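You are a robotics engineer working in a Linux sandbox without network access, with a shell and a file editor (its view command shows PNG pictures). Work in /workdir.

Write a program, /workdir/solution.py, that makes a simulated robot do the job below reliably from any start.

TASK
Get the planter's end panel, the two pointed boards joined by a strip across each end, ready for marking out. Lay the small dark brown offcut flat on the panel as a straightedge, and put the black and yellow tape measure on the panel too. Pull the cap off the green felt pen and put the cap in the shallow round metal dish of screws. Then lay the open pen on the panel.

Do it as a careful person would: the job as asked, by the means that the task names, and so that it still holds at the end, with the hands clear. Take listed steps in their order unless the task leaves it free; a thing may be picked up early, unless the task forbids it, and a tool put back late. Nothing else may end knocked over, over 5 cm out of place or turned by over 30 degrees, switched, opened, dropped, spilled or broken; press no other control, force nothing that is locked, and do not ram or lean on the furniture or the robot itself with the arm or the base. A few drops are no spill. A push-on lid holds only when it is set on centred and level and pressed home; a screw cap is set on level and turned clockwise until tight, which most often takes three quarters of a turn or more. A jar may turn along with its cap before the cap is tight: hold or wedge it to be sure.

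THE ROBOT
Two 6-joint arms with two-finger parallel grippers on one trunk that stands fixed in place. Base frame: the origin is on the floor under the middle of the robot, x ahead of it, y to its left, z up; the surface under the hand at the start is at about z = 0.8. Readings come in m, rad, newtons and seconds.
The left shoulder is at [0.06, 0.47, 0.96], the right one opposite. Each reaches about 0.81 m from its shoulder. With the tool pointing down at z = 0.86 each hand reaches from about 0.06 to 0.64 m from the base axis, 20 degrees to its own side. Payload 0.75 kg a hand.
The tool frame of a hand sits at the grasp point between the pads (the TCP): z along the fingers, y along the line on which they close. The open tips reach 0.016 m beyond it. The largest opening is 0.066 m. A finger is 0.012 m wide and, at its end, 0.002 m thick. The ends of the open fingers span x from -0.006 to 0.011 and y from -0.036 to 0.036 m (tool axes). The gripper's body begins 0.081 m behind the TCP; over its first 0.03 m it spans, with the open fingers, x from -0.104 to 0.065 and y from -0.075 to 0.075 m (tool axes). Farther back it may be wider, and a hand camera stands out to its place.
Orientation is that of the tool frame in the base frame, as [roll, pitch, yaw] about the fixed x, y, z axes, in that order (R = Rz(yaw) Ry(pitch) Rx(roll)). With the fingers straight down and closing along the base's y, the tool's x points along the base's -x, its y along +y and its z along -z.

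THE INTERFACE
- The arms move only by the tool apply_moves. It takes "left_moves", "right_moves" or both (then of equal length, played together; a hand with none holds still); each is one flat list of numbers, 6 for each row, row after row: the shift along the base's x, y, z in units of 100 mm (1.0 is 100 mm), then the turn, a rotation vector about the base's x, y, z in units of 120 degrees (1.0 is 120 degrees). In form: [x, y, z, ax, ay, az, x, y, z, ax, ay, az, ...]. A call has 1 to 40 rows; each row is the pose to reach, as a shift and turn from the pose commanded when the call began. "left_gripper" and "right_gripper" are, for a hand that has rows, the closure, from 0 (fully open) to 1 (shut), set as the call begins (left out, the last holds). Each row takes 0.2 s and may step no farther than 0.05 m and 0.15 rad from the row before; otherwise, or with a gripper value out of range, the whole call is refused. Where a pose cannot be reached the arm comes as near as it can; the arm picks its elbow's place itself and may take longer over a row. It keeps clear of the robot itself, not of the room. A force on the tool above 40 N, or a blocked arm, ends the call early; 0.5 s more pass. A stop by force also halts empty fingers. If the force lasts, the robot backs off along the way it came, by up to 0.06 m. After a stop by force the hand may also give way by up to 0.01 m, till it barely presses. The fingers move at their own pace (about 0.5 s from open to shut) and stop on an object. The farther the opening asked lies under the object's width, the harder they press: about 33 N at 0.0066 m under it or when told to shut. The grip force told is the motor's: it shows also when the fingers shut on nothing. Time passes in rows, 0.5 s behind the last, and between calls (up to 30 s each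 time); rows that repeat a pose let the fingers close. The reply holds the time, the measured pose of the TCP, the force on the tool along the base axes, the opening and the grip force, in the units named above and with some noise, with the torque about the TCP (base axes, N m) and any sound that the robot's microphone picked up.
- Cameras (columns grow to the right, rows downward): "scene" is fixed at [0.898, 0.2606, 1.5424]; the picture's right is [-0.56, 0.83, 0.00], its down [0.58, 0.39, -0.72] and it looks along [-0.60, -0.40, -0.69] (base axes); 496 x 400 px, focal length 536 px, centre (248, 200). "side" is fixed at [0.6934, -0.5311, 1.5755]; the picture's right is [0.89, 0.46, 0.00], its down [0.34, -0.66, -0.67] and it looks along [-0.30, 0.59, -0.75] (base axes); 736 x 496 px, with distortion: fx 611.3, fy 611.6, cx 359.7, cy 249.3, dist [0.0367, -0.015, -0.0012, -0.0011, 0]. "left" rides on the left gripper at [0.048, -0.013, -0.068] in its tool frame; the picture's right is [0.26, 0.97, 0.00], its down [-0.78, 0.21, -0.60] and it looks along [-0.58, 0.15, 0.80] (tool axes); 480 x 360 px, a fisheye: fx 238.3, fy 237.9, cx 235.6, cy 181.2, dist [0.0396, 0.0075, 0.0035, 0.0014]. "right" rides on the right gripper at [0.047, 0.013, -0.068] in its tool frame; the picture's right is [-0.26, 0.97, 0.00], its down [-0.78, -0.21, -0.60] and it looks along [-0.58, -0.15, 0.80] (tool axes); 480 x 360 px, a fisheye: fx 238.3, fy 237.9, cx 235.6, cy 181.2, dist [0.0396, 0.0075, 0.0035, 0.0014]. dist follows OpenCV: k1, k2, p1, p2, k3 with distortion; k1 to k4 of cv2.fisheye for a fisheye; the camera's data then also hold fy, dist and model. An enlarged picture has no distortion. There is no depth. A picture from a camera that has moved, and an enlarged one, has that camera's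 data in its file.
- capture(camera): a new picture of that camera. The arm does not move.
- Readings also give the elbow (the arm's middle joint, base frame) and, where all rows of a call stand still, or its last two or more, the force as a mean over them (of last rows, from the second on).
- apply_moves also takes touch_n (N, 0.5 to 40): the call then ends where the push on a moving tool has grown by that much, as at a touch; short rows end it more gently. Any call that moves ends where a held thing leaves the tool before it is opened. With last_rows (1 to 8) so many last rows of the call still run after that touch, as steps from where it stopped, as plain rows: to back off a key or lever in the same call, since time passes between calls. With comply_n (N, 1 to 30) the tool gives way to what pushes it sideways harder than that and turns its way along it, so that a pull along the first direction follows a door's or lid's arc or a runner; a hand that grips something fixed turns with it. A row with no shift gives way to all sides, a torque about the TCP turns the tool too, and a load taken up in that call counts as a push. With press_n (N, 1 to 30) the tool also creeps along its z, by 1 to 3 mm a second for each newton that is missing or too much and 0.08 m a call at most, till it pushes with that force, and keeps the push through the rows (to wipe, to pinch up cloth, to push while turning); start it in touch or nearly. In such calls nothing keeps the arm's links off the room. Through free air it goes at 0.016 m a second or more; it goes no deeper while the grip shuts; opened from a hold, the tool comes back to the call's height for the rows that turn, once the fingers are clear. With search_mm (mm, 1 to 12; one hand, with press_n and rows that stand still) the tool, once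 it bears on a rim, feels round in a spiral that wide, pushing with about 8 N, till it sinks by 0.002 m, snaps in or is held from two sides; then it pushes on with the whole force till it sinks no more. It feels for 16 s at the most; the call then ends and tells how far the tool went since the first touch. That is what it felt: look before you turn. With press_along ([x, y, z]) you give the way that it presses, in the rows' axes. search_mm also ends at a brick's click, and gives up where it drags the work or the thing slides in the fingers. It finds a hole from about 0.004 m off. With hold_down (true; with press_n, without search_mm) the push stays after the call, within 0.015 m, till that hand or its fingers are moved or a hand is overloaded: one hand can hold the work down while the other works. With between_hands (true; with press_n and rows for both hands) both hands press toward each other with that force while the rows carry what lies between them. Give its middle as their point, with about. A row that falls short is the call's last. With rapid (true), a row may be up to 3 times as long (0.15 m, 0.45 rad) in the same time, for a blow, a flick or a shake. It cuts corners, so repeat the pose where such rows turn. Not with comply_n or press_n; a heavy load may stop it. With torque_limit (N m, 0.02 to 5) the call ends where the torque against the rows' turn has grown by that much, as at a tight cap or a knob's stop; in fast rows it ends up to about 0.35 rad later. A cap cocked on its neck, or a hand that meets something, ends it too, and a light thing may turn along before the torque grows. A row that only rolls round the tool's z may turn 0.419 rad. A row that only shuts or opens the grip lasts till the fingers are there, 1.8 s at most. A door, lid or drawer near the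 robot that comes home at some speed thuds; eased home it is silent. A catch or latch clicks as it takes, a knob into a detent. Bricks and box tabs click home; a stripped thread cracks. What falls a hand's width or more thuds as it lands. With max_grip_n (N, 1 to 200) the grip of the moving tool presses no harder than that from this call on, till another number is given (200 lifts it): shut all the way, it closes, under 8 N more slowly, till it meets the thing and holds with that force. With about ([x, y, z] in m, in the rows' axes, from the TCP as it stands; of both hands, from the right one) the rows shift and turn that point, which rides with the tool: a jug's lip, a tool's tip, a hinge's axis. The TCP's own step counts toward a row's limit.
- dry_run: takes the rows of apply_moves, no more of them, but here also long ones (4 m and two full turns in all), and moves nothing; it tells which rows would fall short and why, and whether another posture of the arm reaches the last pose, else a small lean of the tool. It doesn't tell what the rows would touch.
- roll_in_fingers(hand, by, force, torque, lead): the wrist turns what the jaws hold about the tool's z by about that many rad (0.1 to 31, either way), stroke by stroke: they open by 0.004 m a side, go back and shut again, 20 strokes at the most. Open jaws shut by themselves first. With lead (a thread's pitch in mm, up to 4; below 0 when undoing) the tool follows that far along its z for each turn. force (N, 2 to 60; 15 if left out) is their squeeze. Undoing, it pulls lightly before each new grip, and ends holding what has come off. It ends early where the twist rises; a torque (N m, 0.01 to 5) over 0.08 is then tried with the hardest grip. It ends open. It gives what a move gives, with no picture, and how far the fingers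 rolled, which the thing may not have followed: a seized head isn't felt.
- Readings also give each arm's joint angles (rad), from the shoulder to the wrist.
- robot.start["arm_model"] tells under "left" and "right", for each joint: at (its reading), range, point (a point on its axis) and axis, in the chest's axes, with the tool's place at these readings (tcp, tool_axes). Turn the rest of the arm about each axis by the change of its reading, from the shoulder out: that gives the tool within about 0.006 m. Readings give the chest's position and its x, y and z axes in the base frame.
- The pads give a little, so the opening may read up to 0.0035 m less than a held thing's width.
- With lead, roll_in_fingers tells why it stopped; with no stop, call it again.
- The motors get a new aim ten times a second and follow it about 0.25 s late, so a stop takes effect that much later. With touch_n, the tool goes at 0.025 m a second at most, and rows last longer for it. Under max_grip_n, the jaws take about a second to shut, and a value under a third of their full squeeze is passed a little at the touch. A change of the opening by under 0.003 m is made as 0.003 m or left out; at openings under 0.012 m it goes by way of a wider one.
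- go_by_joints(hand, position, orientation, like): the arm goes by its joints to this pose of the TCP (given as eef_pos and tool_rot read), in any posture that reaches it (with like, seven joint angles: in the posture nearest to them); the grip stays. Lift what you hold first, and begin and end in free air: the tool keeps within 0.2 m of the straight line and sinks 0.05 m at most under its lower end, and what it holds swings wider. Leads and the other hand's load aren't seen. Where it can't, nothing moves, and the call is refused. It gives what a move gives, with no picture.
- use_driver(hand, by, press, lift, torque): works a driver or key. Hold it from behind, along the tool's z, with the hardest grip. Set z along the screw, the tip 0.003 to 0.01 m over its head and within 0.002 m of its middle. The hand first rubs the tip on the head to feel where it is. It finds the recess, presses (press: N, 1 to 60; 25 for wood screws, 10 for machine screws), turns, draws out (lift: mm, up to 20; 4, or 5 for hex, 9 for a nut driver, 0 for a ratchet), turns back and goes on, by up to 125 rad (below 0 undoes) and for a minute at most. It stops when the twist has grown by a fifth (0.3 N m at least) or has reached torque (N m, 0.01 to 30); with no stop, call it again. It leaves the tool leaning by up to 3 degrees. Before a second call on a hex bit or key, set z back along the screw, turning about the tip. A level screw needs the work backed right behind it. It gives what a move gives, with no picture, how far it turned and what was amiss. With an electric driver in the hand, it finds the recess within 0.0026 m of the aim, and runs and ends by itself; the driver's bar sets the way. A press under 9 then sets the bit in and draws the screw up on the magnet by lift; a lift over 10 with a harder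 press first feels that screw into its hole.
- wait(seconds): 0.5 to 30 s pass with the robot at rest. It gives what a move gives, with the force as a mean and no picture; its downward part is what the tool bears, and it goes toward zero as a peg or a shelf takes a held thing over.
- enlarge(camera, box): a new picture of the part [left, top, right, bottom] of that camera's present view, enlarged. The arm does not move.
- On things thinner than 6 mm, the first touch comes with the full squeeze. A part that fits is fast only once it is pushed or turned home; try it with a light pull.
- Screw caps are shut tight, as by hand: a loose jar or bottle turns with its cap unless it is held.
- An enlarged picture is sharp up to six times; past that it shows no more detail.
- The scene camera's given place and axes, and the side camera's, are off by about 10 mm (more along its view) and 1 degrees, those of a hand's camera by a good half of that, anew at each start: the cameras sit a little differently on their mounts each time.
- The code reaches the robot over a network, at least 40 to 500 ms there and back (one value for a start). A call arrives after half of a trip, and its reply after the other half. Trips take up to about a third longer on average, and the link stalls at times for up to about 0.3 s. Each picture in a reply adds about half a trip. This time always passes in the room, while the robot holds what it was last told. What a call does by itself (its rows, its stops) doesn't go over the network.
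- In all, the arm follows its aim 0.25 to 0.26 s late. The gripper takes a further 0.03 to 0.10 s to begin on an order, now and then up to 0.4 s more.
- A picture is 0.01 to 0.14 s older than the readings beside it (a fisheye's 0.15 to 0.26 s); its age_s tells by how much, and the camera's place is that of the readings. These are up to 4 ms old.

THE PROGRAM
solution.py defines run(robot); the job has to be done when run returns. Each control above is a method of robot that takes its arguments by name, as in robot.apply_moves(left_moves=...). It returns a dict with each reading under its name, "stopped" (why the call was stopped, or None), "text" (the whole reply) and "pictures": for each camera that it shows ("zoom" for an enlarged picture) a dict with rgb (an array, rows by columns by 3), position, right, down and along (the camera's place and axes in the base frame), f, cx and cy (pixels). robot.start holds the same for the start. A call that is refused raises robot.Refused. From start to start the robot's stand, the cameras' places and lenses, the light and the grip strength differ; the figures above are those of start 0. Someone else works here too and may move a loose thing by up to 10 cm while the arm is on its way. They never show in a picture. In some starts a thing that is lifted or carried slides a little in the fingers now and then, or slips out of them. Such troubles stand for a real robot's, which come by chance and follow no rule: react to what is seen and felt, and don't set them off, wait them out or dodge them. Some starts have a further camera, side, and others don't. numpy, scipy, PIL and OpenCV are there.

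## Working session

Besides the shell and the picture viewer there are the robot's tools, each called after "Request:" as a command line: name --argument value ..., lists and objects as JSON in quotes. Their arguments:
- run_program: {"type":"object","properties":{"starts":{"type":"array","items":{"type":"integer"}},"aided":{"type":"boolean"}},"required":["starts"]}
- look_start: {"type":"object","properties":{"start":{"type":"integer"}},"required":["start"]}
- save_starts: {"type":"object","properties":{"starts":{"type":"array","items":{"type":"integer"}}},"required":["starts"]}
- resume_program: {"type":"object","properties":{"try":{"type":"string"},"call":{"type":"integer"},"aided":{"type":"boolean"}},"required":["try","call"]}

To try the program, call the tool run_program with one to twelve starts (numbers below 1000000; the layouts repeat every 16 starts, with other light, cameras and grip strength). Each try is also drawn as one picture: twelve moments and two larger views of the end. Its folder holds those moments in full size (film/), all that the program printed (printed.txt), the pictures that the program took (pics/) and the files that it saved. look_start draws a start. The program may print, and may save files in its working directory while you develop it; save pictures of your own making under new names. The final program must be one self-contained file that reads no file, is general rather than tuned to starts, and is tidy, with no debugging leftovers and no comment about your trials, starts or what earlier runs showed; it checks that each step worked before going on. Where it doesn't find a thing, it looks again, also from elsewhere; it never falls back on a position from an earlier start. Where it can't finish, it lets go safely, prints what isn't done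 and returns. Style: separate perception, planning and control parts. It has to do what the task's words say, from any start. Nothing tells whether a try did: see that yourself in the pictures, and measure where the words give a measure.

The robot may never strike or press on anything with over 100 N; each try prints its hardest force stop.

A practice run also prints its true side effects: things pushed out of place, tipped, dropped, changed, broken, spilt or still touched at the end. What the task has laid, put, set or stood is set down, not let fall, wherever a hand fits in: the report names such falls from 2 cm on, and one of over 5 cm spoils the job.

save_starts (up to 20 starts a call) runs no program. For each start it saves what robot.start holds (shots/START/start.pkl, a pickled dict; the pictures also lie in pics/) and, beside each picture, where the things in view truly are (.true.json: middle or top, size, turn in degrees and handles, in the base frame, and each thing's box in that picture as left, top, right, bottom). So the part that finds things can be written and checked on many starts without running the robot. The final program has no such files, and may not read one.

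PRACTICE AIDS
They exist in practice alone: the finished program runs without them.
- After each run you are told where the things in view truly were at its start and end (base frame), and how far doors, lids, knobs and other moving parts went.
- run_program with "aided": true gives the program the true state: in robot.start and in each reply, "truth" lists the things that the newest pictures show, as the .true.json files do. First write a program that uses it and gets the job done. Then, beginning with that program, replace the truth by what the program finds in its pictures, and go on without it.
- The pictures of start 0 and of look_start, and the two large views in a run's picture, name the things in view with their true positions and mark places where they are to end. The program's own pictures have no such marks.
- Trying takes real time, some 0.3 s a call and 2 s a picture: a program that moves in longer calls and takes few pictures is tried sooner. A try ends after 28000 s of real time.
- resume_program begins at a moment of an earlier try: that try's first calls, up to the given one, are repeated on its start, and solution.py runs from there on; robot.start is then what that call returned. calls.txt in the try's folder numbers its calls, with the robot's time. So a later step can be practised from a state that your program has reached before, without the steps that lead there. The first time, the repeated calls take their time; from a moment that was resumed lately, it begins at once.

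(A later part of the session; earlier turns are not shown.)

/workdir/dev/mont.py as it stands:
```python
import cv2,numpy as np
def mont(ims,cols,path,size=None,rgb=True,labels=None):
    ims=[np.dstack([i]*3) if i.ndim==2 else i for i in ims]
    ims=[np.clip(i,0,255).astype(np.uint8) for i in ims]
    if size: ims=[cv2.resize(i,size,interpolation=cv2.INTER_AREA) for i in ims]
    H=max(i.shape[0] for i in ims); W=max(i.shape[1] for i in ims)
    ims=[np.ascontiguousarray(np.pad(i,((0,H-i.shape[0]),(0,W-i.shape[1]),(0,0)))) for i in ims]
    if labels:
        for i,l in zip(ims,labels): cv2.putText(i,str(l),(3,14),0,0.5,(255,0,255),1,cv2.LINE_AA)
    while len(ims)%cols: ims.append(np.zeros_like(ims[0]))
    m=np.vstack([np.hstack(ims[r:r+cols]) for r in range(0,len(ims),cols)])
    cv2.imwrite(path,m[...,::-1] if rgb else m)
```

```bash
cd /workdir; cat src/20_views.py; cat src/60_motion.py; cat dev/lib.py; cat dev/rec.py
```

```text
# ======================================================================================
# Perception: pictures and calibration
# ======================================================================================

def camera_pose(picture):
    axes = np.array([picture["right"], picture["down"], picture["along"]], float).T
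    return frame(picture["position"], Rotation.from_matrix(axes).as_matrix())


def blur(image, sigma):
    return cv2.GaussianBlur(image.astype(np.float32), (0, 0), sigma)


def grown(mask, radius):
    disc = cv2.getStructuringElement(cv2.MORPH_ELLIPSE, (2 * radius + 1,) * 2)
    return cv2.dilate(mask.astype(np.uint8), disc) > 0


def sample(image, pixels, outside=0.0):
    """Values of an image at pixel places of any shape."""
    flat = pixels.reshape(-1, 2).astype(np.float32)
    count = len(flat)
    flat = np.pad(flat, ((0, -count % 512), (0, 0))).reshape(-1, 512, 2)
    values = cv2.remap(image, flat, None, cv2.INTER_LINEAR, borderValue=(outside,) * 4)
    return values.reshape(-1, *image.shape[2:])[:count].reshape(*pixels.shape[:-1], *image.shape[2:])


class Grid:
    """Square cells over a part of the top; rows run along x, columns along y."""

    def __init__(self, low, high, cell):
        self.low, self.cell = np.array(low[:2], float), cell
        self.shape = tuple(np.round((np.array(high[:2]) - self.low) / cell).astype(int))

    def place(self, index, z):
        xy = self.low + (np.asarray(index) + 0.5) * self.cell
        return np.concatenate([xy, np.broadcast_to(z, xy.shape[:-1])[..., None]], axis=-1)

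    def index(self, points):
        return (np.asarray(points)[..., :2] - self.low) / self.cell - 0.5

    def points(self, z):
        return self.place(np.moveaxis(np.indices(self.shape), 0, -1), z)


class View:
    """One picture with its lens and the best known pose of its camera."""

    def __init__(self, camera, picture, joints=None):
        self.camera, self.joints = camera, joints
        self.rgb = np.ascontiguousarray(picture["rgb"], np.uint8)
        self.told = self.pose = camera_pose(picture)
        self.focal = np.array([picture["f"], picture.get("fy", picture["f"])], float)
        self.centre = np.array([picture["cx"], picture["cy"]], float) - 0.5
        self.fisheye = picture.get("model") == "fisheye"
        self.distortion = np.array(picture.get("dist", np.zeros(5)), float)

    @property
    def eye(self):
        return self.pose[:3, 3]

    def project(self, points):
        x, y, z = np.moveaxis((np.asarray(points) - self.eye) @ self.pose[:3, :3], -1, 0)
        k = self.distortion
        if self.fisheye:
            radius = np.hypot(x, y) + 1e-12
            angle = np.arctan2(radius, z)
            s = angle * angle
            scale = angle * (1 + s * (k[0] + s * (k[1] + s * (k[2] + s * k[3])))) / radius
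            x, y = x * scale, y * scale
        else:
            x, y = x / np.maximum(z, 1e-3), y / np.maximum(z, 1e-3)
            s = np.minimum(x * x + y * y, 1.5)
            scale = 1 + s * (k[0] + s * (k[1] + s * k[4]))
            x, y = (x * scale + 2 * k[2] * x * y + k[3] * (s + 2 * x * x),
                    y * scale + 2 * k[3] * x * y + k[2] * (s + 2 * y * y))
        return np.stack([x, y], axis=-1) * self.focal + self.centre

    def shows(self, pixels, margin=2):
        size = np.array(self.rgb.shape[1::-1]) - 1
        return ((pixels > margin) & (pixels < size - margin)).all(axis=-1)

    def grain(self, points):
        """Size of a pixel at these points, in metres across the line of sight."""
        return np.linalg.norm(points - self.eye, axis=-1) / self.focal[0]


def onto_top(pose, rays):
    rays = rays @ pose[:3, :3].T
    return pose[:2, 3] + rays[:, :2] * ((TOP - pose[2, 3]) / rays[:, 2:])


class Rig:
    """Calibrates arms and cameras together by making the top's texture agree in all pictures."""

    GRID = Grid(WORK[0], WORK[1], 0.0016)
    PATCH = 11
    FIXED_SPREAD = np.repeat([0.01, 0.01], 3)

    def __init__(self, start):
        self.arms = {hand: Arm(start, hand) for hand in HANDS}
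        self.fixed = {name: np.zeros(6) for name in ("scene", "side") if name in start["pictures"]}
        self.views, self.ties = [], {}

    def view(self, camera, picture, joints=None):
        if camera in self.arms:
            arm = self.arms[camera]
            joints = arm.solve(camera_pose(picture) @ inverse(arm.camera), joints)
        view = View(camera, picture, joints)
        view.pose = self.pose_of(view, self.errors())
        return view

    def errors(self):
        return {**{hand: arm.error for hand, arm in self.arms.items()}, **self.fixed}

    def pose_of(self, view, errors):
        error = errors[view.camera]
        if view.camera in self.arms:
            return self.arms[view.camera].true_camera(view.joints, error)
        return frame(view.told[:3, 3] + error[:3], turn(error[3:]) @ view.told[:3, :3])

    def texture(self, view):
        """The bare top's fine pattern as this view shows it from above, and where it shows it."""
        points = self.GRID.points(TOP)
        pixels = view.project(points)
        grain = view.grain(points)
        slant = np.linalg.norm(points - view.eye, axis=-1) / (view.eye[2] - TOP)
        image = np.log(view.rgb + np.float32(8))
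        image = np.where((grain < 0.0008)[..., None], sample(blur(image, 1.2), pixels), sample(image, pixels))
        grey = image.mean(axis=-1)
        bare = view.shows(pixels) & (grain * slant < 0.005) & (grey > np.log(60))
        if not bare.any():
            return np.zeros_like(grey), bare
        tint = np.diff(image, axis=-1)
        tint = np.abs(tint - np.median(tint[bare], axis=0))
        bare &= (tint[..., 0] < 0.07) & (tint[..., 1] < 0.12) & (grey > np.median(grey[bare]) - 0.75)
        bare = ~grown(~grown(bare, 1), 3)

        def mean(values, sigma):
            return blur(values * bare, sigma) / (blur(bare, sigma) + 1e-4)

        pattern = mean(grey, 1.0) - mean(grey, 4.5)
        return bare * pattern / np.sqrt(mean(pattern ** 2, 8.0) + 0.008 ** 2), bare

    def match(self, first, second, reach):
        """Places on the top that look alike in two textures, at most `reach` metres apart."""
        (pattern, bare), (other, other_bare) = first, second
        half, span = self.PATCH, int(reach / self.GRID.cell) + 1
        size = 2 * half + 1
        cover = cv2.blur(bare.astype(np.float32), (size, size), borderType=cv2.BORDER_CONSTANT)
        usable = (cover > 0.75) & (cv2.blur(other_bare.astype(np.float32), (size + span,) * 2) > 0.5)
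        cells = np.argwhere(usable[half:-half:8, half:-half:8]) * 8 + half
        other = np.pad(other, span)
        pairs = []
        for i, j in cells[::len(cells) // 150 + 1]:
            window = other[i - half:i + half + 2 * span + 1, j - half:j + half + 2 * span + 1]
            score = cv2.matchTemplate(window, pattern[i - half:i + half + 1, j - half:j + half + 1], cv2.TM_CCORR)
            a, b = np.unravel_index(score.argmax(), score.shape)
            if score[a, b] > 0.35 * size ** 2 and 0 < min(a, b) and max(a, b) < 2 * span:
                before, after = score[[a - 1, a], [b, b - 1]], score[[a + 1, a], [b, b + 1]]
                fine = 0.5 * (before - after) / (before + after - 2 * score[a, b] - 1e-6)
                pairs.append([(i, j), (i + a - span + fine[0], j + b - span + fine[1])])
        if len(pairs) < 12:
            return None
        pairs = self.GRID.place(np.array(pairs, float), TOP)
        _, agree = cv2.findHomography(pairs[:, 0, :2], pairs[:, 1, :2], cv2.RANSAC, 0.0015, maxIters=3000)
        pairs = pairs[agree[:, 0] > 0] if agree is not None else pairs[:0]
        return pairs[::len(pairs) // 60 + 1] if len(pairs) >= 12 else None

    def tie(self, pairs, reach):
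        """Finds common places for these pairs of views and keeps them as rays of both cameras."""
        textures = {view: self.texture(view) for view in {view for pair in pairs for view in pair}}
        found = 0
        for pair in pairs:
            places = self.match(textures[pair[0]], textures[pair[1]], reach)
            self.ties.pop(pair, None)
            if places is not None:
                self.ties[pair] = [carry(inverse(view.pose), places[:, k]) for k, view in enumerate(pair)]
                found += 1
        return found

    def adjust(self):
        """Least squares over all ties; returns their median miss in metres."""
        known = self.errors()
        cuts = np.cumsum([len(error) for error in known.values()])[:-1]
        spread = np.concatenate([Arm.SPREAD if name in self.arms else self.FIXED_SPREAD for name in known])

        def misses(scaled):
            errors = dict(zip(known, np.split(scaled * spread, cuts)))
            poses = {view: self.pose_of(view, errors) for view in self.views}
            return np.concatenate([onto_top(poses[a], rays[0]) - onto_top(poses[b], rays[1])
                                   for (a, b), rays in self.ties.items()])

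        scaled = np.concatenate(list(known.values())) / spread
        for _ in range(8):
            miss = misses(scaled)
            length = np.linalg.norm(miss, axis=1)
            weight = 1 / np.sqrt(0.0015 ** 2 + 3 * length ** 2)[:, None]
            slopes = np.array([((misses(scaled + nudge) - miss) * weight).ravel() / 1e-3
                               for nudge in 1e-3 * np.eye(len(scaled))])
            step = np.linalg.solve(slopes @ slopes.T + np.eye(len(scaled)), slopes @ (miss * weight).ravel() + scaled)
            scaled -= step
            if np.abs(step).max() < 0.02:
                break
        for error, value in zip(known.values(), np.split(scaled * spread, cuts)):
            error[:] = value
        for view in self.views:
            view.pose = self.pose_of(view, known)
        return np.median(np.linalg.norm(misses(scaled), axis=1))

    def add(self, view, reach):
        """Takes a view into the calibration; tells whether it could be tied to an earlier one."""
        fixed = [other for other in self.views if other.camera in self.fixed]
        moving = [other for other in self.views if other.camera in self.arms]
        moving.sort(key=lambda other: np.linalg.norm(other.eye - view.eye))
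        self.views.append(view)
        tied = self.tie([(view, other) for other in fixed + moving[:2]], reach)
        if tied:
            self.adjust()
        return tied > 0

    def polish(self):
        """Matches all views again from their corrected poses."""
        self.tie([(b, a) for a, b in itertools.combinations(self.views, 2)], 0.006)
        return self.adjust() if self.ties else np.inf


# ======================================================================================
# Control: moving and looking
# ======================================================================================

class Body:
    """The robot, driven in true poses through the calibration."""

    def __init__(self, robot):
        self.robot, self.state = robot, robot.start
        self.rig = Rig(robot.start)
        self.arms = self.rig.arms

    def joints(self, hand):
        arm = self.arms[hand]
        rough = np.array(self.state[hand + "_joint angles"])[arm.JOINTS]
        fine = arm.solve(arm.read_pose(self.state), rough)
        return rough if fine is None else fine

    def pose(self, hand):
        return self.arms[hand].true_pose(self.joints(hand))

    def width(self, hand):
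        return self.state[hand + "_width"]

    def rest(self, seconds=0.5):
        self.state = self.robot.wait(seconds=seconds)

    def look(self, camera):
        if camera in HANDS:
            self.rest(0.7)
        picture = self.robot.capture(camera=camera)["pictures"][camera]
        return self.rig.view(camera, picture, self.joints(camera) if camera in HANDS else None)

    def zoom(self, camera, point, radius):
        """An enlarged picture of the ball round point from a fixed camera, or None if it is out of view."""
        whole = self.rig.view(camera, self.robot.start["pictures"][camera])
        middle, size = whole.project(point), np.array(whole.rgb.shape[1::-1])
        if not whole.shows(middle):
            return None
        half = max(radius / whole.grain(point), size[1] / 12)
        low, high = np.maximum(middle - half, 0), np.minimum(middle + half, size)
        reply = self.robot.enlarge(camera=camera, box=[int(value) for value in (*low, *high)])
        return self.rig.view(camera, reply["pictures"]["zoom"])

    def play(self, hand, poses, **options):
        """Runs through read poses, taken as steps from where the hand is read now."""
        origin = self.arms[hand].read_pose(self.state)
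        rows = [np.r_[(pose[:3, 3] - origin[:3, 3]) / 0.1,
                      turn_of(pose[:3, :3] @ origin[:3, :3].T) / np.radians(120)] for pose in poses + poses[-1:]]
        self.state = self.robot.apply_moves(**{hand + "_moves": np.ravel(rows).tolist()}, **options)
        return not self.state["stopped"]

    def move(self, hand, target, step=0.035, within=0.003, **options):
        """Takes the hand straight to target; tells whether it went without being stopped."""
        arm = self.arms[hand]
        joints = self.joints(hand)
        poses = []
        for pose in straight_way(arm, joints, target, step):
            joints = arm.joints_for(pose, joints)
            if joints is None:
                raise Failure(f"the {hand} hand cannot reach its goal")
            poses.append(arm.chain(joints)[0])
        for first in range(0, len(poses), 20):
            if not self.play(hand, poses[first:first + 20], **options):
                return False
        for _ in range(4):
            read = arm.read_pose(self.state)
            miss = np.linalg.norm(poses[-1][:3, 3] - read[:3, 3])
            swing = np.linalg.norm(turn_of(poses[-1][:3, :3] @ read[:3, :3].T))
            if miss < within and swing < 8 * within or miss > 0.045 or swing > 0.14:
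                break
            if not self.play(hand, poses[-1:], **options):
                return False
        return True

    def grip(self, hand, opening, **options):
        closure = float(np.clip(1 - opening / WIDEST, 0, 1))
        self.play(hand, [self.arms[hand].read_pose(self.state)], **{hand + "_gripper": closure}, **options)
        return self.width(hand)


WIDEST = 0.066


def straight_way(arm, joints, target, step):
    """Poses on the straight line to target, turning the way round that the wrist allows."""
    start, goal = arm.true_pose(joints), arm.joints_for(target)
    if goal is None:
        raise Failure(f"the {arm.hand} hand cannot reach its goal")
    change = Rotation.from_matrix(target[:3, :3] @ start[:3, :3].T).as_quat()
    twist = 2 * np.arctan2(change[2], change[3])
    by_joints = SIDE[arm.hand] * (goal - joints)[5] + arm.axes[0, 2] * (goal - joints)[0]
    twist = by_joints + wrapped(twist - by_joints)
    swing = turn_of(turn(-UP * twist) @ target[:3, :3] @ start[:3, :3].T)
    shift = target[:3, 3] - start[:3, 3]
    count = int(1.3 * max(np.linalg.norm(shift) / step, (abs(twist) + np.linalg.norm(swing)) / 0.12)) + 1
    times = np.arange(1, count + 1) / count
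    times = times - 0.3 * np.sin(2 * np.pi * times) / (2 * np.pi)
    return [frame(start[:3, 3] + t * shift, turn(UP * twist * t) @ turn(swing * t) @ start[:3, :3]) for t in times]


def mirrored(hand, x, y, z, yaw=0.0, lean=0.0):
    """A pose given for the left hand, for either hand."""
    return frame((x, SIDE[hand] * y, z), pointing(SIDE[hand] * yaw, lean))


PARK = (0.30, 0.50, 1.05)
SURVEY = [(0.44, 0.32, 1.02, 0, 0), (0.48, 0.22, 0.96, 70, 0), (0.38, 0.18, 0.96, 0, 28),
          (0.42, 0.10, 0.97, -90, 25), (0.45, 0.10, 0.98, -20, 0), (0.36, 0.26, 0.95, -80, -8)]


def calibrate(body):
    rig = body.rig
    for hand in HANDS:
        body.move(hand, mirrored(hand, *PARK), within=0.02)
    for camera in rig.fixed:
        rig.add(body.look(camera), 0.06)
    for hand in HANDS:
        for number, pose in enumerate(SURVEY):
            body.move(hand, mirrored(hand, *pose), within=0.02)
            rig.add(body.look(hand), 0.07 if number < 3 else 0.03)
        body.move(hand, mirrored(hand, *PARK), within=0.02)
    return rig.polish()


import sys,pickle,time,glob,json
sys.path.insert(0,'/workdir/dev')
for _f in sorted(glob.glob('/workdir/src/[0-9]*.py')): exec(compile(open(_f).read(),_f,'exec'))
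from mont import mont
np.set_printoptions(suppress=True,linewidth=200,precision=1)
def undict(d):
    v=View.__new__(View); v.__dict__.update(d); return v
def replay_views(run,n=None):
    D=pickle.load(open(f'/workdir/runs/{run}/calls.pkl','rb')); st=D['start']; out=[]
    for i,(name,k,r) in enumerate(D['calls']):
        if name in('capture','enlarge'):
            cam=k['camera']; out.append((cam,list(r['pictures'].values())[0],np.array(st[cam+'_joint angles'])[Arm.JOINTS] if cam in HANDS else None,st,i+1))
        elif 'left_eef_pos' in r: st=r
    return D['start'],out


import pickle as _pickle
class _Rec:
    def __init__(s,r): s._r=r; s.start=r.start; s.Refused=r.Refused; s.calls=[]
    def __getattr__(s,n):
        def f(**k):
            out=getattr(s._r,n)(**k); s.calls.append((n,k,out)); return out
        return f
_run=run
def run(robot):
    rec=_Rec(robot)
    try: _run(rec)
    finally: _pickle.dump(dict(start=robot.start,calls=rec.calls),open('calls.pkl','wb'))
```

```bash
cd /workdir; cat dev/probe2.py; cat dev/mont.py; cat dev/cam.py | head -50; cat dev/t10.py dev/t11.py; ls runs/006_start0 runs/006_start0/pics | head -80
```

```text
def run(robot):
    import pickle,sys
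    sys.stdout=open('log.txt','w',buffering=1)
    np.set_printoptions(suppress=True,linewidth=200,precision=1)
    body=Body(robot); print('miss',calibrate(body)*1000,len(body.rig.ties),body.state['time_s'])
    T={t['name']:t for t in robot.start['truth']}
    o=np.array(T['dark offcut']['centre'])-[0.5,0.1,0.81]
    def rep(h,tag):
        print(tag,h,body.pose(h)[:3,3]*1000,body.state[h+'_ft_force'],body.width(h),body.state[h+'_grip_force'],body.state['stopped'],body.state['time_s'])
    def go(h,p,*a,**k):
        body.move(h,frame(np.array(p)+o,pointing(*a)),**k); rep(h,str(p))
    def shots(p,r=0.09,hands=()):
        for c in body.rig.fixed: body.zoom(c,np.array(p)+o,r)
        for h in hands: body.look(h)
    def tru(*names):
        r=robot.capture(camera='side')
        for t in r['truth']:
            if t['name'] in names: print('   ',t['name'],np.array(t['centre'])*1000-o*1000,t['yaw'],t['tilt'])
    L,R='left','right'
    go(L,[0.5,0.125,0.90],-90,25); body.look(L)
    go(L,[0.5,0.105,0.85],-90,25); body.look(L)
    go(L,[0.5,0.1,0.82],-90,25,step=0.01,within=0.002); body.look(L)
    body.grip(L,0); rep(L,'grip')
    go(L,[0.5,0.1,0.875],-90,25,step=0.015); shots([0.5,0.1,0.86],hands=[L]); tru('dark offcut')
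    go(L,[0.445,-0.015,0.875],0,25,step=0.02); shots([0.445,-0.015,0.86],hands=[L]); tru('dark offcut')
    go(L,[0.445,-0.015,0.838],0,25,step=0.008,within=0.002)
    body.grip(L,0.066); go(L,[0.42,-0.015,0.92],0,25); body.look(L); tru('dark offcut')
    go(L,[0.36,0.2,0.95],0,25)
    go(R,[0.42,-0.25,0.93],0,28); body.look(R)
    go(R,[0.435,-0.25,0.885],0,28); body.look(R)
    go(R,[0.44,-0.25,0.836],0,28,step=0.01,within=0.002); body.look(R)
    body.grip(R,0); rep(R,'grip')
    go(R,[0.44,-0.25,0.88],0,28,step=0.015); shots([0.44,-0.25,0.87],hands=[R]); tru('tape measure')
    go(R,[0.53,-0.13,0.88],0,28,step=0.02); tru('tape measure')
    go(R,[0.53,-0.13,0.853],0,28,step=0.008,within=0.002)
    body.grip(R,0.06); go(R,[0.5,-0.13,0.93],0,28); body.look(R); tru('tape measure')
    go(R,[0.36,-0.15,0.95],0,28)
    go(L,[0.27,0.142,0.88],0,25); body.look(L); shots([0.31,0.142,0.805])
    body.grip(L,0.04)
    go(L,[0.258,0.142,0.835],0,25); body.look(L)
    go(L,[0.257,0.142,0.809],0,25,step=0.008,within=0.002); body.look(L)
    body.grip(L,0); rep(L,'grip'); shots([0.29,0.142,0.805],0.06,[L]); tru('felt pen','pen cap')
    go(L,[0.27,0.142,0.835],0,25,step=0.01); tru('felt pen','pen cap')
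    go(L,[0.36,0.2,0.845],0,25,step=0.02)
    go(L,[0.36,0.16,0.86],-90,25,step=0.02); tru('felt pen','pen cap'); shots([0.36,0.11,0.86],hands=[L])
    axis=pointing(-90,25)@np.array([-np.cos(np.radians(25)),0,np.sin(np.radians(25))]); print(axis)
    roll=turn([0,-np.radians(25),0])
    body.move(L,frame(np.array([0.36,0.16,0.86])+o,roll@pointing(-90,25)),step=0.02); rep(L,'rolled'); tru('felt pen','pen cap')
    body.grip(R,0.04)
    go(R,[0.36,0.0,0.92],90,35); body.look(R)
    go(R,[0.36,0.045,0.885],90,35); shots([0.36,0.11,0.86],hands=[R,L])
    go(R,[0.36,0.062,0.864],90,35,step=0.008,within=0.002); shots([0.36,0.11,0.87],0.13,hands=[R,L])
    body.grip(R,0); rep(R,'grip'); rep(L,'');tru('felt pen','pen cap')
    for i in range(10):
        body.play(L,[shifted(body.arms[L].read_pose(body.state),[0,0.005,0])]); rep(L,'pull'); rep(R,'    ')
    tru('felt pen','pen cap'); shots([0.36,0.13,0.86],hands=[R,L])
    go(L,[0.475,0.2735,0.86],0,25,step=0.02); shots([0.48,0.25,0.82],0.07,[L]); tru('pen cap')
    go(L,[0.475,0.2735,0.818],0,25,step=0.008,within=0.002); shots([0.48,0.25,0.82],0.07); tru('pen cap')
    body.grip(L,0.018); go(L,[0.46,0.2735,0.87],0,25,step=0.015); body.grip(L,0.066); go(L,[0.48,0.25,0.92],0,10); shots([0.48,0.25,0.82],0.07,[L]); tru('pen cap')
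    go(L,[0.36,0.4,1.0],0,10)
    go(R,[0.36,0.062,0.895],90,35,step=0.02); go(R,[0.425,-0.078,0.895],0,35,step=0.02); shots([0.46,-0.078,0.88],hands=[R]); tru('felt pen')
    go(R,[0.425,-0.078,0.836],0,35,step=0.008,within=0.002); tru('felt pen')
    body.grip(R,0.02); go(R,[0.41,-0.078,0.92],0,35,step=0.015); body.grip(R,0.066); body.look(R)
    go(R,[0.33,-0.4,1.0],0,10); shots([0.48,-0.07,0.83],0.14)
import cv2,numpy as np
def mont(ims,cols,path,size=None,rgb=True,labels=None):
    ims=[np.dstack([i]*3) if i.ndim==2 else i for i in ims]
    ims=[np.clip(i,0,255).astype(np.uint8) for i in ims]
    if size: ims=[cv2.resize(i,size,interpolation=cv2.INTER_AREA) for i in ims]
    H=max(i.shape[0] for i in ims); W=max(i.shape[1] for i in ims)
    ims=[np.ascontiguousarray(np.pad(i,((0,H-i.shape[0]),(0,W-i.shape[1]),(0,0)))) for i in ims]
    if labels:
        for i,l in zip(ims,labels): cv2.putText(i,str(l),(3,14),0,0.5,(255,0,255),1,cv2.LINE_AA)
    while len(ims)%cols: ims.append(np.zeros_like(ims[0]))
    m=np.vstack([np.hstack(ims[r:r+cols]) for r in range(0,len(ims),cols)])
    cv2.imwrite(path,m[...,::-1] if rgb else m)
import numpy as np, cv2, pickle, json, glob
from scipy.spatial.transform import Rotation as Rot
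from scipy.optimize import least_squares
TOP=0.8
class View:
    def __init__(s,p):
        s.rgb=np.asarray(p['rgb']); s.h,s.w=s.rgb.shape[:2]
        s.c=np.array(p['position'],float)
        s.R=Rot.from_matrix(np.array([p['right'],p['down'],p['along']],float).T).as_matrix()
        s.c0,s.R0=s.c.copy(),s.R.copy()
        s.f=np.array([p['f'],p.get('fy',p['f'])]); s.pp=np.array([p['cx'],p['cy']])-0.5
        s.model=p.get('model'); s.k=np.array(p.get('dist',np.zeros(5)),float)
    def lens(s,q):
        if s.model=='fisheye':
            r=np.hypot(q[...,0],q[...,1])+1e-12; t=np.arctan2(r,q[...,2]); t2=t*t
            d=t*(1+t2*(s.k[0]+t2*(s.k[1]+t2*(s.k[2]+t2*s.k[3]))))
            return q[...,:2]*(d/r)[...,None]*s.f+s.pp
        z=np.maximum(q[...,2],1e-3); x=q[...,0]/z; y=q[...,1]/z; r2=np.minimum(x*x+y*y,1.5)
        k=s.k; g=1+r2*(k[0]+r2*(k[1]+r2*k[4]))
        return np.stack([x*g+2*k[2]*x*y+k[3]*(r2+2*x*x),y*g+k[2]*(r2+2*y*y)+2*k[3]*x*y],-1)*s.f+s.pp
    def project(s,X): return s.lens((np.asarray(X,float)-s.c)@s.R)
    def rays_cam(s,uv):
        uv=np.asarray(uv,float).reshape(-1,1,2); K=np.array([[s.f[0],0,s.pp[0]],[0,s.f[1],s.pp[1]],[0,0,1]])
        n=(cv2.fisheye.undistortPoints(uv,K,s.k) if s.model=='fisheye' else cv2.undistortPoints(uv,K,s.k))[:,0]
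        d=np.c_[n,np.ones(len(n))]; return d/np.linalg.norm(d,axis=1,keepdims=True)
    def on_plane(s,uv,z):
        d=s.rays_cam(uv)@s.R.T
        return s.c+d*((z-s.c[2])/d[:,2])[:,None]
    def ortho(s,box,res,z=TOP,img=None):
        xs=np.arange(box[0],box[1],res); ys=np.arange(box[2],box[3],res)
        X=np.stack(list(np.meshgrid(xs,ys,indexing='ij'))+[np.full((len(xs),len(ys)),z)],-1)
        uv=s.project(X).astype(np.float32)
        ok=(uv[...,0]>2)&(uv[...,0]<s.w-3)&(uv[...,1]>2)&(uv[...,1]<s.h-3)
        d=X-s.c; dist=np.linalg.norm(d,axis=-1); foot=dist/s.f[0]*dist/np.abs(d[...,2])
        return cv2.remap(s.rgb if img is None else img,uv[...,0],uv[...,1],cv2.INTER_LINEAR),ok,foot
def truth(s):
    T={}
    for f in glob.glob(f'/workdir/shots/{s}/pics/*.true.json'):
        for t in json.load(open(f))['things']: T[t['name']]=t
    return T
from lib import *
np.set_printoptions(precision=2)
for run in sys.argv[1:]:
  D=pickle.load(open(f'/workdir/runs/{run}/calls.pkl','rb')); st=D['start']
  for h in HANDS:
    arm=Arm(st,h); rows=[]; prev=st
    def state(r):
        q=arm.solve(arm.read_pose(r),np.array(r[h+'_joint angles'])[Arm.JOINTS]); P,pts,ax=arm.chain(q)
        Jm=np.c_[np.cross(ax,P[:3,3]-pts),ax]; g=(np.cross(carry(P,[0,0,-.12])-pts,-UP)*ax).sum(1)
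        return q,P,-Jm@np.r_[r[h+'_ft_force'],r[h+'_ft_torque']],g
    for i,(n,k,r) in enumerate(D['calls']):
        if 'left_eef_pos' not in r: continue
        if n=='apply_moves' and h+'_moves' in k and not r['stopped'] and 'out of reach' not in r['text']:
            q0,P0,t0,g0=state(prev); q1,P1,t1,g1=state(r)
            m=np.array(k[h+'_moves']).reshape(-1,6)[-1]
            s0=t0/np.array([150,265,227,30,40,30]); C=arm.chain(q0+s0)[0]
            qc=arm.solve(frame(C[:3,3]+m[:3]*0.1,turn(m[3:]*np.radians(120))@C[:3,:3]),q1)
            if qc is not None: rows.append(np.r_[qc-q1-s0,t1-t0,g1-g0,q1-q0,t1,g1])
        prev=r
    R=np.array(rows); print(run,h,len(R))
    for j in range(6):
        sm=np.abs(R[:,18:24]).max(1)<0.3
        A=np.c_[R[:,6+j],R[:,12+j]][sm]; y=R[sm,j]; c=np.linalg.lstsq(A[:,:1],y,rcond=None)[0]
        big=np.abs(R[:,18+j])>0.03; B=np.c_[np.sign(R[big,18+j]),np.ones(big.sum())]; f=np.linalg.lstsq(B,R[big,24+j],rcond=None)[0]
        print('  ',j,'kp',(1/c[0]).round(0),'rms deg',np.degrees((y-A[:,:1]@c).std()).round(2),'of',np.degrees(y.std()).round(2),'| friction,bias',f,'rms',(R[big,24+j]-B@f).std().round(2))
from lib import *
np.set_printoptions(precision=2)
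for run in sys.argv[1:]:
  L=pickle.load(open(f'/workdir/runs/{run}/lag.pkl','rb')); st=L[0][1]
  print([ (i,r['stopped'],'reach' in r['text']) for i,(c,r) in enumerate(L) if r['stopped'] or 'reach' in r['text']])
  for h in HANDS:
    arm=Arm(st,h); Q=[];C=[];G=[];E=[]
    for c,r in L:
        q=arm.solve(arm.read_pose(r),np.array(r[h+'_joint angles'])[Arm.JOINTS]); Q.append(q); C.append(arm.solve(c[h],q)); P,pts,ax=arm.chain(q)
        G.append((np.cross(carry(P,[0,0,-.12])-pts,-UP)*ax).sum(1)); E.append(np.r_[(c[h][:3,3]-P[:3,3])*1000,np.degrees(turn_of(c[h][:3,:3]@P[:3,:3].T))])
    Q,C,G,E=np.degrees(Q),np.degrees(C),np.array(G),np.array(E); print(run,h,'cart mean',E.mean(0),'sd',E.std(0))
    for j in range(6):
        def sim(x):
            out=[];y=C[0,j]
            for c,g in zip(C[:,j],G[:,j]):
                b=abs(x[0]+x[3]*abs(g)); u=c-x[1]-x[2]*g; y=np.clip(y,u-b,u+b); out.append(y)
            return np.r_[(np.array(out)-Q[:,j])[1:],x[2:]*0.02]
        f=optimize.least_squares(sim,[0.5,0,0,0]); f0=optimize.least_squares(lambda x:sim(np.r_[x,0,0]),[0.5,0]); print('  ',j,f.x,'rms',f.fun.std().round(2),'| plain',f0.x,f0.fun.std().round(2),'of',(C-Q)[:,j].std().round(2))
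runs/006_start0:
calls.pkl
calls.txt
film
film.png
log.txt
pics
printed.txt
solution.py

runs/006_start0/pics:
000_left.json
000_left.png
000_right.json
000_right.png
000_scene.json
000_scene.png
000_side.json
000_side.png
004_scene.json
004_scene.png
005_side.json
005_side.png
008_left.json
008_left.png
012_left.json
012_left.png
016_left.json
016_left.png
020_left.json
020_left.png
024_left.json
024_left.png
028_left.json
028_left.png
033_right.json
033_right.png
037_right.json
037_right.png
041_right.json
041_right.png
045_right.json
045_right.png
049_right.json
049_right.png
053_right.json
053_right.png
060_left.json
060_left.png
064_left.json
064_left.png
068_left.json
068_left.png
073_zoom.json
073_zoom.png
074_zoom.json
074_zoom.png
076_left.json
076_left.png
077_side.json
077_side.png
082_zoom.json
082_zoom.png
083_zoom.json
083_zoom.png
085_left.json
085_left.png
086_side.json
086_side.png
097_left.json
097_left.png
098_side.json
098_side.png
107_right.json
107_right.png
112_right.json
112_right.png
115_right.json
115_right.png
120_zoom.json
```

View /workdir/start0/pics/000_side.png

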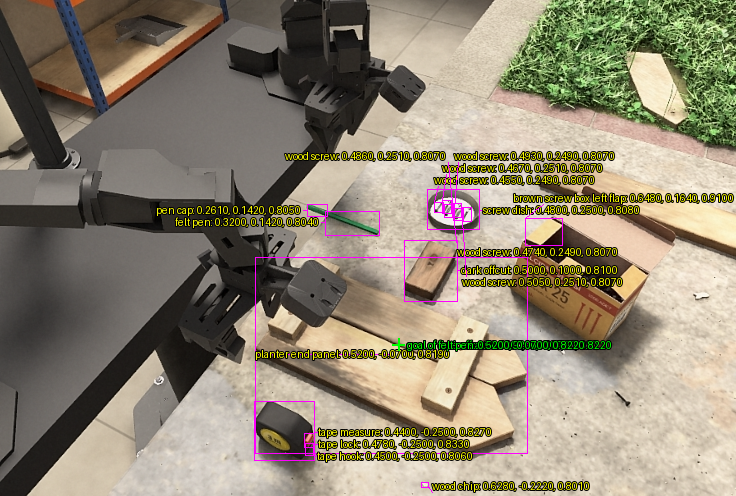

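View /workdir/start0/pics/000_scene.png

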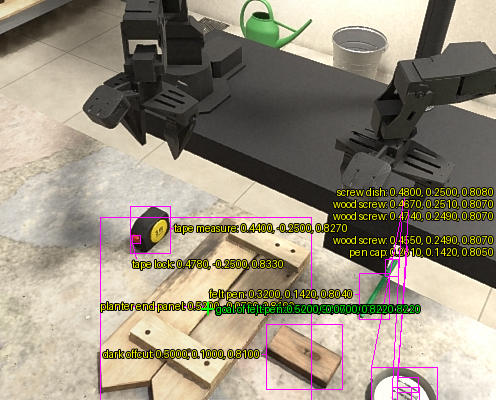

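```bash
cd /workdir/dev; python t11.py 007_start1 007_start2; cat probe3.py; cat ../runs/006_start0/log.txt | cut -c1-150 | head -70
```

```text
[]
007_start1 left cart mean [ 1.34 -1.43  0.59 -0.83 -0.13 -0.22] sd [2.07 1.6  4.96 0.55 0.6  0.2 ]
   0 [ 0.19 -0.33  0.    0.  ] rms 0.27 | plain [ 0.19 -0.33] 0.27 of 0.31
   1 [ 0.74  1.49 -4.53  0.82] rms 0.36 | plain [ 0.87 -0.03] 0.48 of 0.88
   2 [ 0.89  0.18 -1.05 -1.42] rms 0.43 | plain [ 0.47 -0.13] 0.43 of 0.62
   3 [ 0.15  0.89 12.67 -0.27] rms 0.39 | plain [0.12 0.9 ] 0.41 of 0.44
   4 [ 0.12 -0.65 13.43  5.71] rms 0.52 | plain [ 0.17 -0.47] 0.53 of 0.56
   5 [ 0.25 -0.87  0.13  0.02] rms 0.51 | plain [ 0.25 -0.87] 0.51 of 0.56
007_start1 right cart mean [ 1.59  1.67 -2.68 -0.46 -0.85 -0.21] sd [2.14 1.65 4.87 0.39 0.71 0.25]
   0 [0.08 0.69 0.   0.  ] rms 0.37 | plain [0.08 0.69] 0.37 of 0.38
   1 [ 0.68  1.83 -4.64  0.63] rms 0.44 | plain [0.71 0.26] 0.55 of 0.88
   2 [-0.8  -2.44  8.87  4.42] rms 0.48 | plain [0.51 0.2 ] 0.49 of 0.7
   3 [ 0.03 -1.07 26.39  7.4 ] rms 0.43 | plain [ 0.07 -1.12] 0.49 of 0.51
   4 [  0.21  -0.76 -23.48   3.33] rms 0.72 | plain [ 0.27 -1.1 ] 0.76 of 0.82
   5 [-0.01  1.18 -0.76 -0.12] rms 0.57 | plain [-0.01  1.18] 0.57 of 0.58
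[]
007_start2 left cart mean [ 0.78 -1.56  0.99 -0.82 -0.13 -0.16] sd [1.73 1.47 4.43 0.53 0.51 0.19]
   0 [ 0.15 -0.25  0.    0.  ] rms 0.25 | plain [ 0.15 -0.25] 0.25 of 0.29
   1 [ 0.48  1.26 -4.16  1.24] rms 0.29 | plain [ 0.74 -0.13] 0.41 of 0.77
   2 [ 0.26  1.54 -5.49  0.63] rms 0.32 | plain [ 0.47 -0.1 ] 0.32 of 0.55
   3 [ 0.14  0.86 15.98  0.34] rms 0.45 | plain [0.1  0.86] 0.48 of 0.5
   4 [ 0.21 -0.49  6.83  1.95] rms 0.47 | plain [ 0.23 -0.4 ] 0.48 of 0.52
   5 [ 0.17 -0.72  0.92  0.19] rms 0.59 | plain [ 0.17 -0.72] 0.59 of 0.62
007_start2 right cart mean [ 1.79  1.82 -0.33 -0.36 -0.97 -0.23] sd [1.89 1.55 4.4  0.32 0.65 0.21]
   0 [0.11 0.67 0.   0.  ] rms 0.29 | plain [0.11 0.67] 0.29 of 0.32
   1 [ 0.48  1.22 -3.46  0.75] rms 0.38 | plain [0.61 0.07] 0.45 of 0.73
   2 [ 0.59 -1.71  5.62 -0.31] rms 0.44 | plain [ 0.48 -0.04] 0.45 of 0.65
   3 [ 0.09 -1.07 21.92  0.01] rms 0.37 | plain [ 0.07 -1.11] 0.42 of 0.44
   4 [  0.23  -0.51 -20.34   2.16] rms 0.67 | plain [ 0.27 -0.8 ] 0.69 of 0.76
   5 [ 0.12  1.21  0.18 -0.02] rms 0.52 | plain [0.12 1.21] 0.52 of 0.54
def run(robot):
    import pickle
    rng=np.random.default_rng(1); st=robot.start
    arms={h:Arm(st,h) for h in HANDS}; cmd={h:arms[h].read_pose(st) for h in HANDS}; log=[(dict(cmd),st)]
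    def go(T,hold=1):
        nonlocal st
        n=max(int(max(np.linalg.norm(T[h][:3,3]-cmd[h][:3,3])/0.03,np.linalg.norm(turn_of(T[h][:3,:3]@cmd[h][:3,:3].T))/0.1))+1 for h in HANDS)
        k={}
        for h in HANDS:
            d=np.r_[(T[h][:3,3]-cmd[h][:3,3])/0.1,turn_of(T[h][:3,:3]@cmd[h][:3,:3].T)/np.radians(120)]
            k[h+'_moves']=np.ravel([d*min(i,n)/n for i in range(1,n+1+hold)]).tolist(); cmd[h]=T[h]
        st=robot.apply_moves(**k); log.append((dict(cmd),st))
    for i in range(30):
        P=(rng.uniform(0.28,0.52),rng.uniform(0.16,0.36),rng.uniform(0.94,1.0),rng.uniform(-70,40),rng.uniform(0,35))
        T={h:mirrored(h,*P) for h in HANDS}; go(T)
        for sc in(0.02,0.005,0.01):
            d=rng.normal(0,sc,3).clip(-0.025,0.025); T={h:shifted(T[h],d*[1,SIDE[h],1]) for h in HANDS}; go(T)
        if i%5==4: st=robot.wait(seconds=2); log.append((dict(cmd),st))
    pickle.dump(log,open('lag.pkl','wb'))
miss 0.42618236801956366 76 86.7
[0.5, 0.125, 0.9] left [500.  125.4 899. ] [-17.5, 11.1, -0.1] 0.0659 0.1 None 95.7
[0.5, 0.105, 0.85] left [499.8 106.2 850.7] [-14.9, 11.2, 3.5] 0.0659 0.2 None 98.4
[0.5, 0.1, 0.82] left [499.2  99.2 819. ] [5.1, -2.8, 6.9] 0.0659 0.0 None 102.8
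grip left [499.2  99.2 818.9] [-4.7, 3.2, 3.8] 0.0489 33.2 None 105.5
[0.5, 0.1, 0.875] left [501.7  99.2 874.6] [11.6, -6.6, -6.5] 0.0489 33.0 None 108.3
    dark offcut [499. 100. 868.] -90.0 0
[0.445, -0.015, 0.875] left [444.  -15.6 875.9] [10.1, -18.2, -4.5] 0.0489 32.6 None 116.8
    dark offcut [441. -15. 861.] 0.0 2
[0.445, -0.015, 0.838] left [446.3 -16.1 843.6] [-2.4, -0.5, 16.0] 0.0489 32.8 None 125.2
[0.42, -0.015, 0.92] left [420.4  -8.8 872.5] [12.5, -22.9, -5.1] 0.0659 0.0 None 128.5
    dark offcut [441. -15. 829.] -1.0 0
[0.36, 0.2, 0.95] left [359.1 201.3 948.8] [-7.7, 10.3, -2.1] 0.0659 0.0 None 135.8
[0.42, -0.25, 0.93] right [ 419.3 -250.3  931.1] [-9.6, -8.2, 0.1] 0.0659 0.1 None 140.1
[0.435, -0.25, 0.885] right [ 436.6 -250.3  885.8] [1.8, -0.2, 3.5] 0.0659 0.1 None 143.8
[0.44, -0.25, 0.836] right [ 440.  -249.2  835.9] [1.0, 2.2, 5.1] 0.0659 0.0 None 147.5
grip right [ 440.2 -249.9  835.5] [-1.9, -0.4, 5.4] 0.0334 32.6 None 150.7
[0.44, -0.25, 0.88] right [ 438.6 -249.9  878.8] [0.3, -1.6, -9.8] 0.0334 33.4 None 153.4
    tape measure [ 440. -249.  871.] 0.0 0
[0.53, -0.13, 0.88] right [ 530.1 -130.3  879.7] [3.7, 3.3, 2.6] 0.0334 32.3 None 160.3
    tape measure [ 531. -130.  871.] 0.0 0
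[0.53, -0.13, 0.853] right [ 530.7 -130.6  854. ] [2.1, 2.4, 5.1] 0.0334 32.9 None 163.3
[0.5, -0.13, 0.93] right [ 499.7 -128.9  929.2] [8.7, 7.7, -4.1] 0.0605 0.0 None 168.0
    tape measure [ 532. -130.  845.] 0.0 0
[0.36, -0.15, 0.95] right [ 360.4 -151.4  951. ] [-6.7, -11.8, -2.4] 0.0605 0.0 None 174.8
[0.27, 0.142, 0.88] left [269.7 141.2 880.3] [0.8, -1.8, 6.9] 0.0659 0.1 None 177.6
[0.258, 0.142, 0.835] left [258.3 141.7 835.3] [1.0, -2.9, 6.0] 0.0399 0.0 None 181.9
[0.257, 0.142, 0.809] left [257.4 142.3 808.8] [1.7, -2.4, 6.2] 0.0399 0.0 None 186.2
grip left [256.4 143.6 807.6] [-0.7, 4.6, 3.9] 0.008 33.1 None 188.9
    felt pen [319. 143. 804.] -91.0 90
    pen cap [261. 144. 805.] -90.0 89
[0.27, 0.142, 0.835] left [270.3 141.6 835.3] [-0.8, 0.5, -10.3] 0.008 32.7 None 193.8
    felt pen [333. 141. 832.] -90.0 89
    pen cap [275. 142. 833.] -91.0 89
[0.36, 0.2, 0.845] left [359.5 200.8 846.1] [-0.6, -0.9, -7.3] 0.008 32.9 None 196.2
[0.36, 0.16, 0.86] left [360.1 159.3 860.1] [2.9, -1.1, 4.5] 0.008 32.9 None 202.7
    felt pen [356.  94. 856.] 180.0 89
    pen cap [357. 153. 857.] 180.0 89
[ 0. -1. -0.]
rolled left [359.4 160.3 858.6] [9.8, -10.0, -6.3] 0.008 33.1 None 207.5
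    felt pen [357.  95. 855.] 180.0 89
    pen cap [357. 154. 856.] 180.0 89
[0.36, 0.0, 0.92] right [361.2  -0.2 918.3] [-7.2, -10.5, -0.2] 0.0403 0.0 None 214.6
[0.36, 0.045, 0.885] right [359.6  44.9 887.1] [-10.6, -15.0, 1.0] 0.0403 0.0 None 217.5
[0.36, 0.062, 0.864] right [360.6  63.2 864.9] [-11.6, -16.4, 1.1] 0.0403 0.1 None 223.7
grip right [360.1  64.1 865.1] [-3.7, -5.9, 2.9] 0.0067 33.4 None 228.4
 left [358.6 160.4 861.1] [4.5, -2.7, -5.6] 0.008 32.8 None 228.4
    felt pen [358.  95. 858.] -179.0 89
    pen cap [356. 154. 859.] -179.0 90
pull left [357.8 161.3 861.1] [8.8, -12.4, -6.5] 0.008 33.1 None 229.6
     right [358.8  65.  865.4] [-6.5, -9.1, 2.4] 0.0065 33.5 None 229.6
pull left [355.8 163.  861.6] [8.8, -14.8, -7.4] 0.008 33.1 None 230.6
     right [356.5  66.8 865.9] [-7.4, -7.0, 2.3] 0.0065 32.9 None 230.6
pull left [358.9 171.7 862. ] [8.2, -9.9, -8.2] 0.008 32.8 None 231.7
     right [359.3  65.5 865.5] [-6.6, -7.7, 1.2] 0.0065 32.9 None 231.7
pull left [358.7 176.7 861.9] [7.3, -11.2, -6.3] 0.008 32.7 None 232.7
     right [359.4  65.5 865.4] [-5.5, -7.4, 2.6] 0.0065 32.9 None 232.7
pull left [357.9 181.3 861.2] [9.3, -10.2, -5.6] 0.008 32.8 None 233.7
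     right [359.4  65.5 865.3] [-6.1, -7.3, 2.1] 0.0065 33.0 None 233.7
pull left [357.5 186.1 861.5] [9.1, -10.2, -6.1] 0.008 33.5 None 234.7
     right [359.4  65.5 865.2] [-5.6, -6.3, 2.7] 0.0065 32.8 None 234.7
pull left [358.4 190.8 862.4] [8.4, -10.5, -7.3] 0.008 33.0 None 235.7
     right [359.5  65.5 865.1] [-5.3, -5.7, 1.7] 0.0065 32.6 None 235.7
pull left [359.2 195.8 862.8] [8.3, -10.8, -6.0] 0.008 32.9 None 236.8
     right [359.6  65.5 865. ] [-5.4, -5.1, 2.5] 0.0065 32.7 None 236.8
pull left [358.9 201.2 862.5] [7.7, -10.5, -6.8] 0.008 33.2 None 237.8
     right [359.4  65.3 864.8] [-4.2, -5.6, 1.7] 0.0065 32.7 None 237.8
pull left [359.5 205.9 862.6] [9.2, -11.2, -6.2] 0.008 33.6 None 238.8
     right [359.5  65.3 864.7] [-4.4, -5.3, 2.3] 0.0065 33.2 None 238.8
    felt pen [357.  97. 858.] -179.0 89
```

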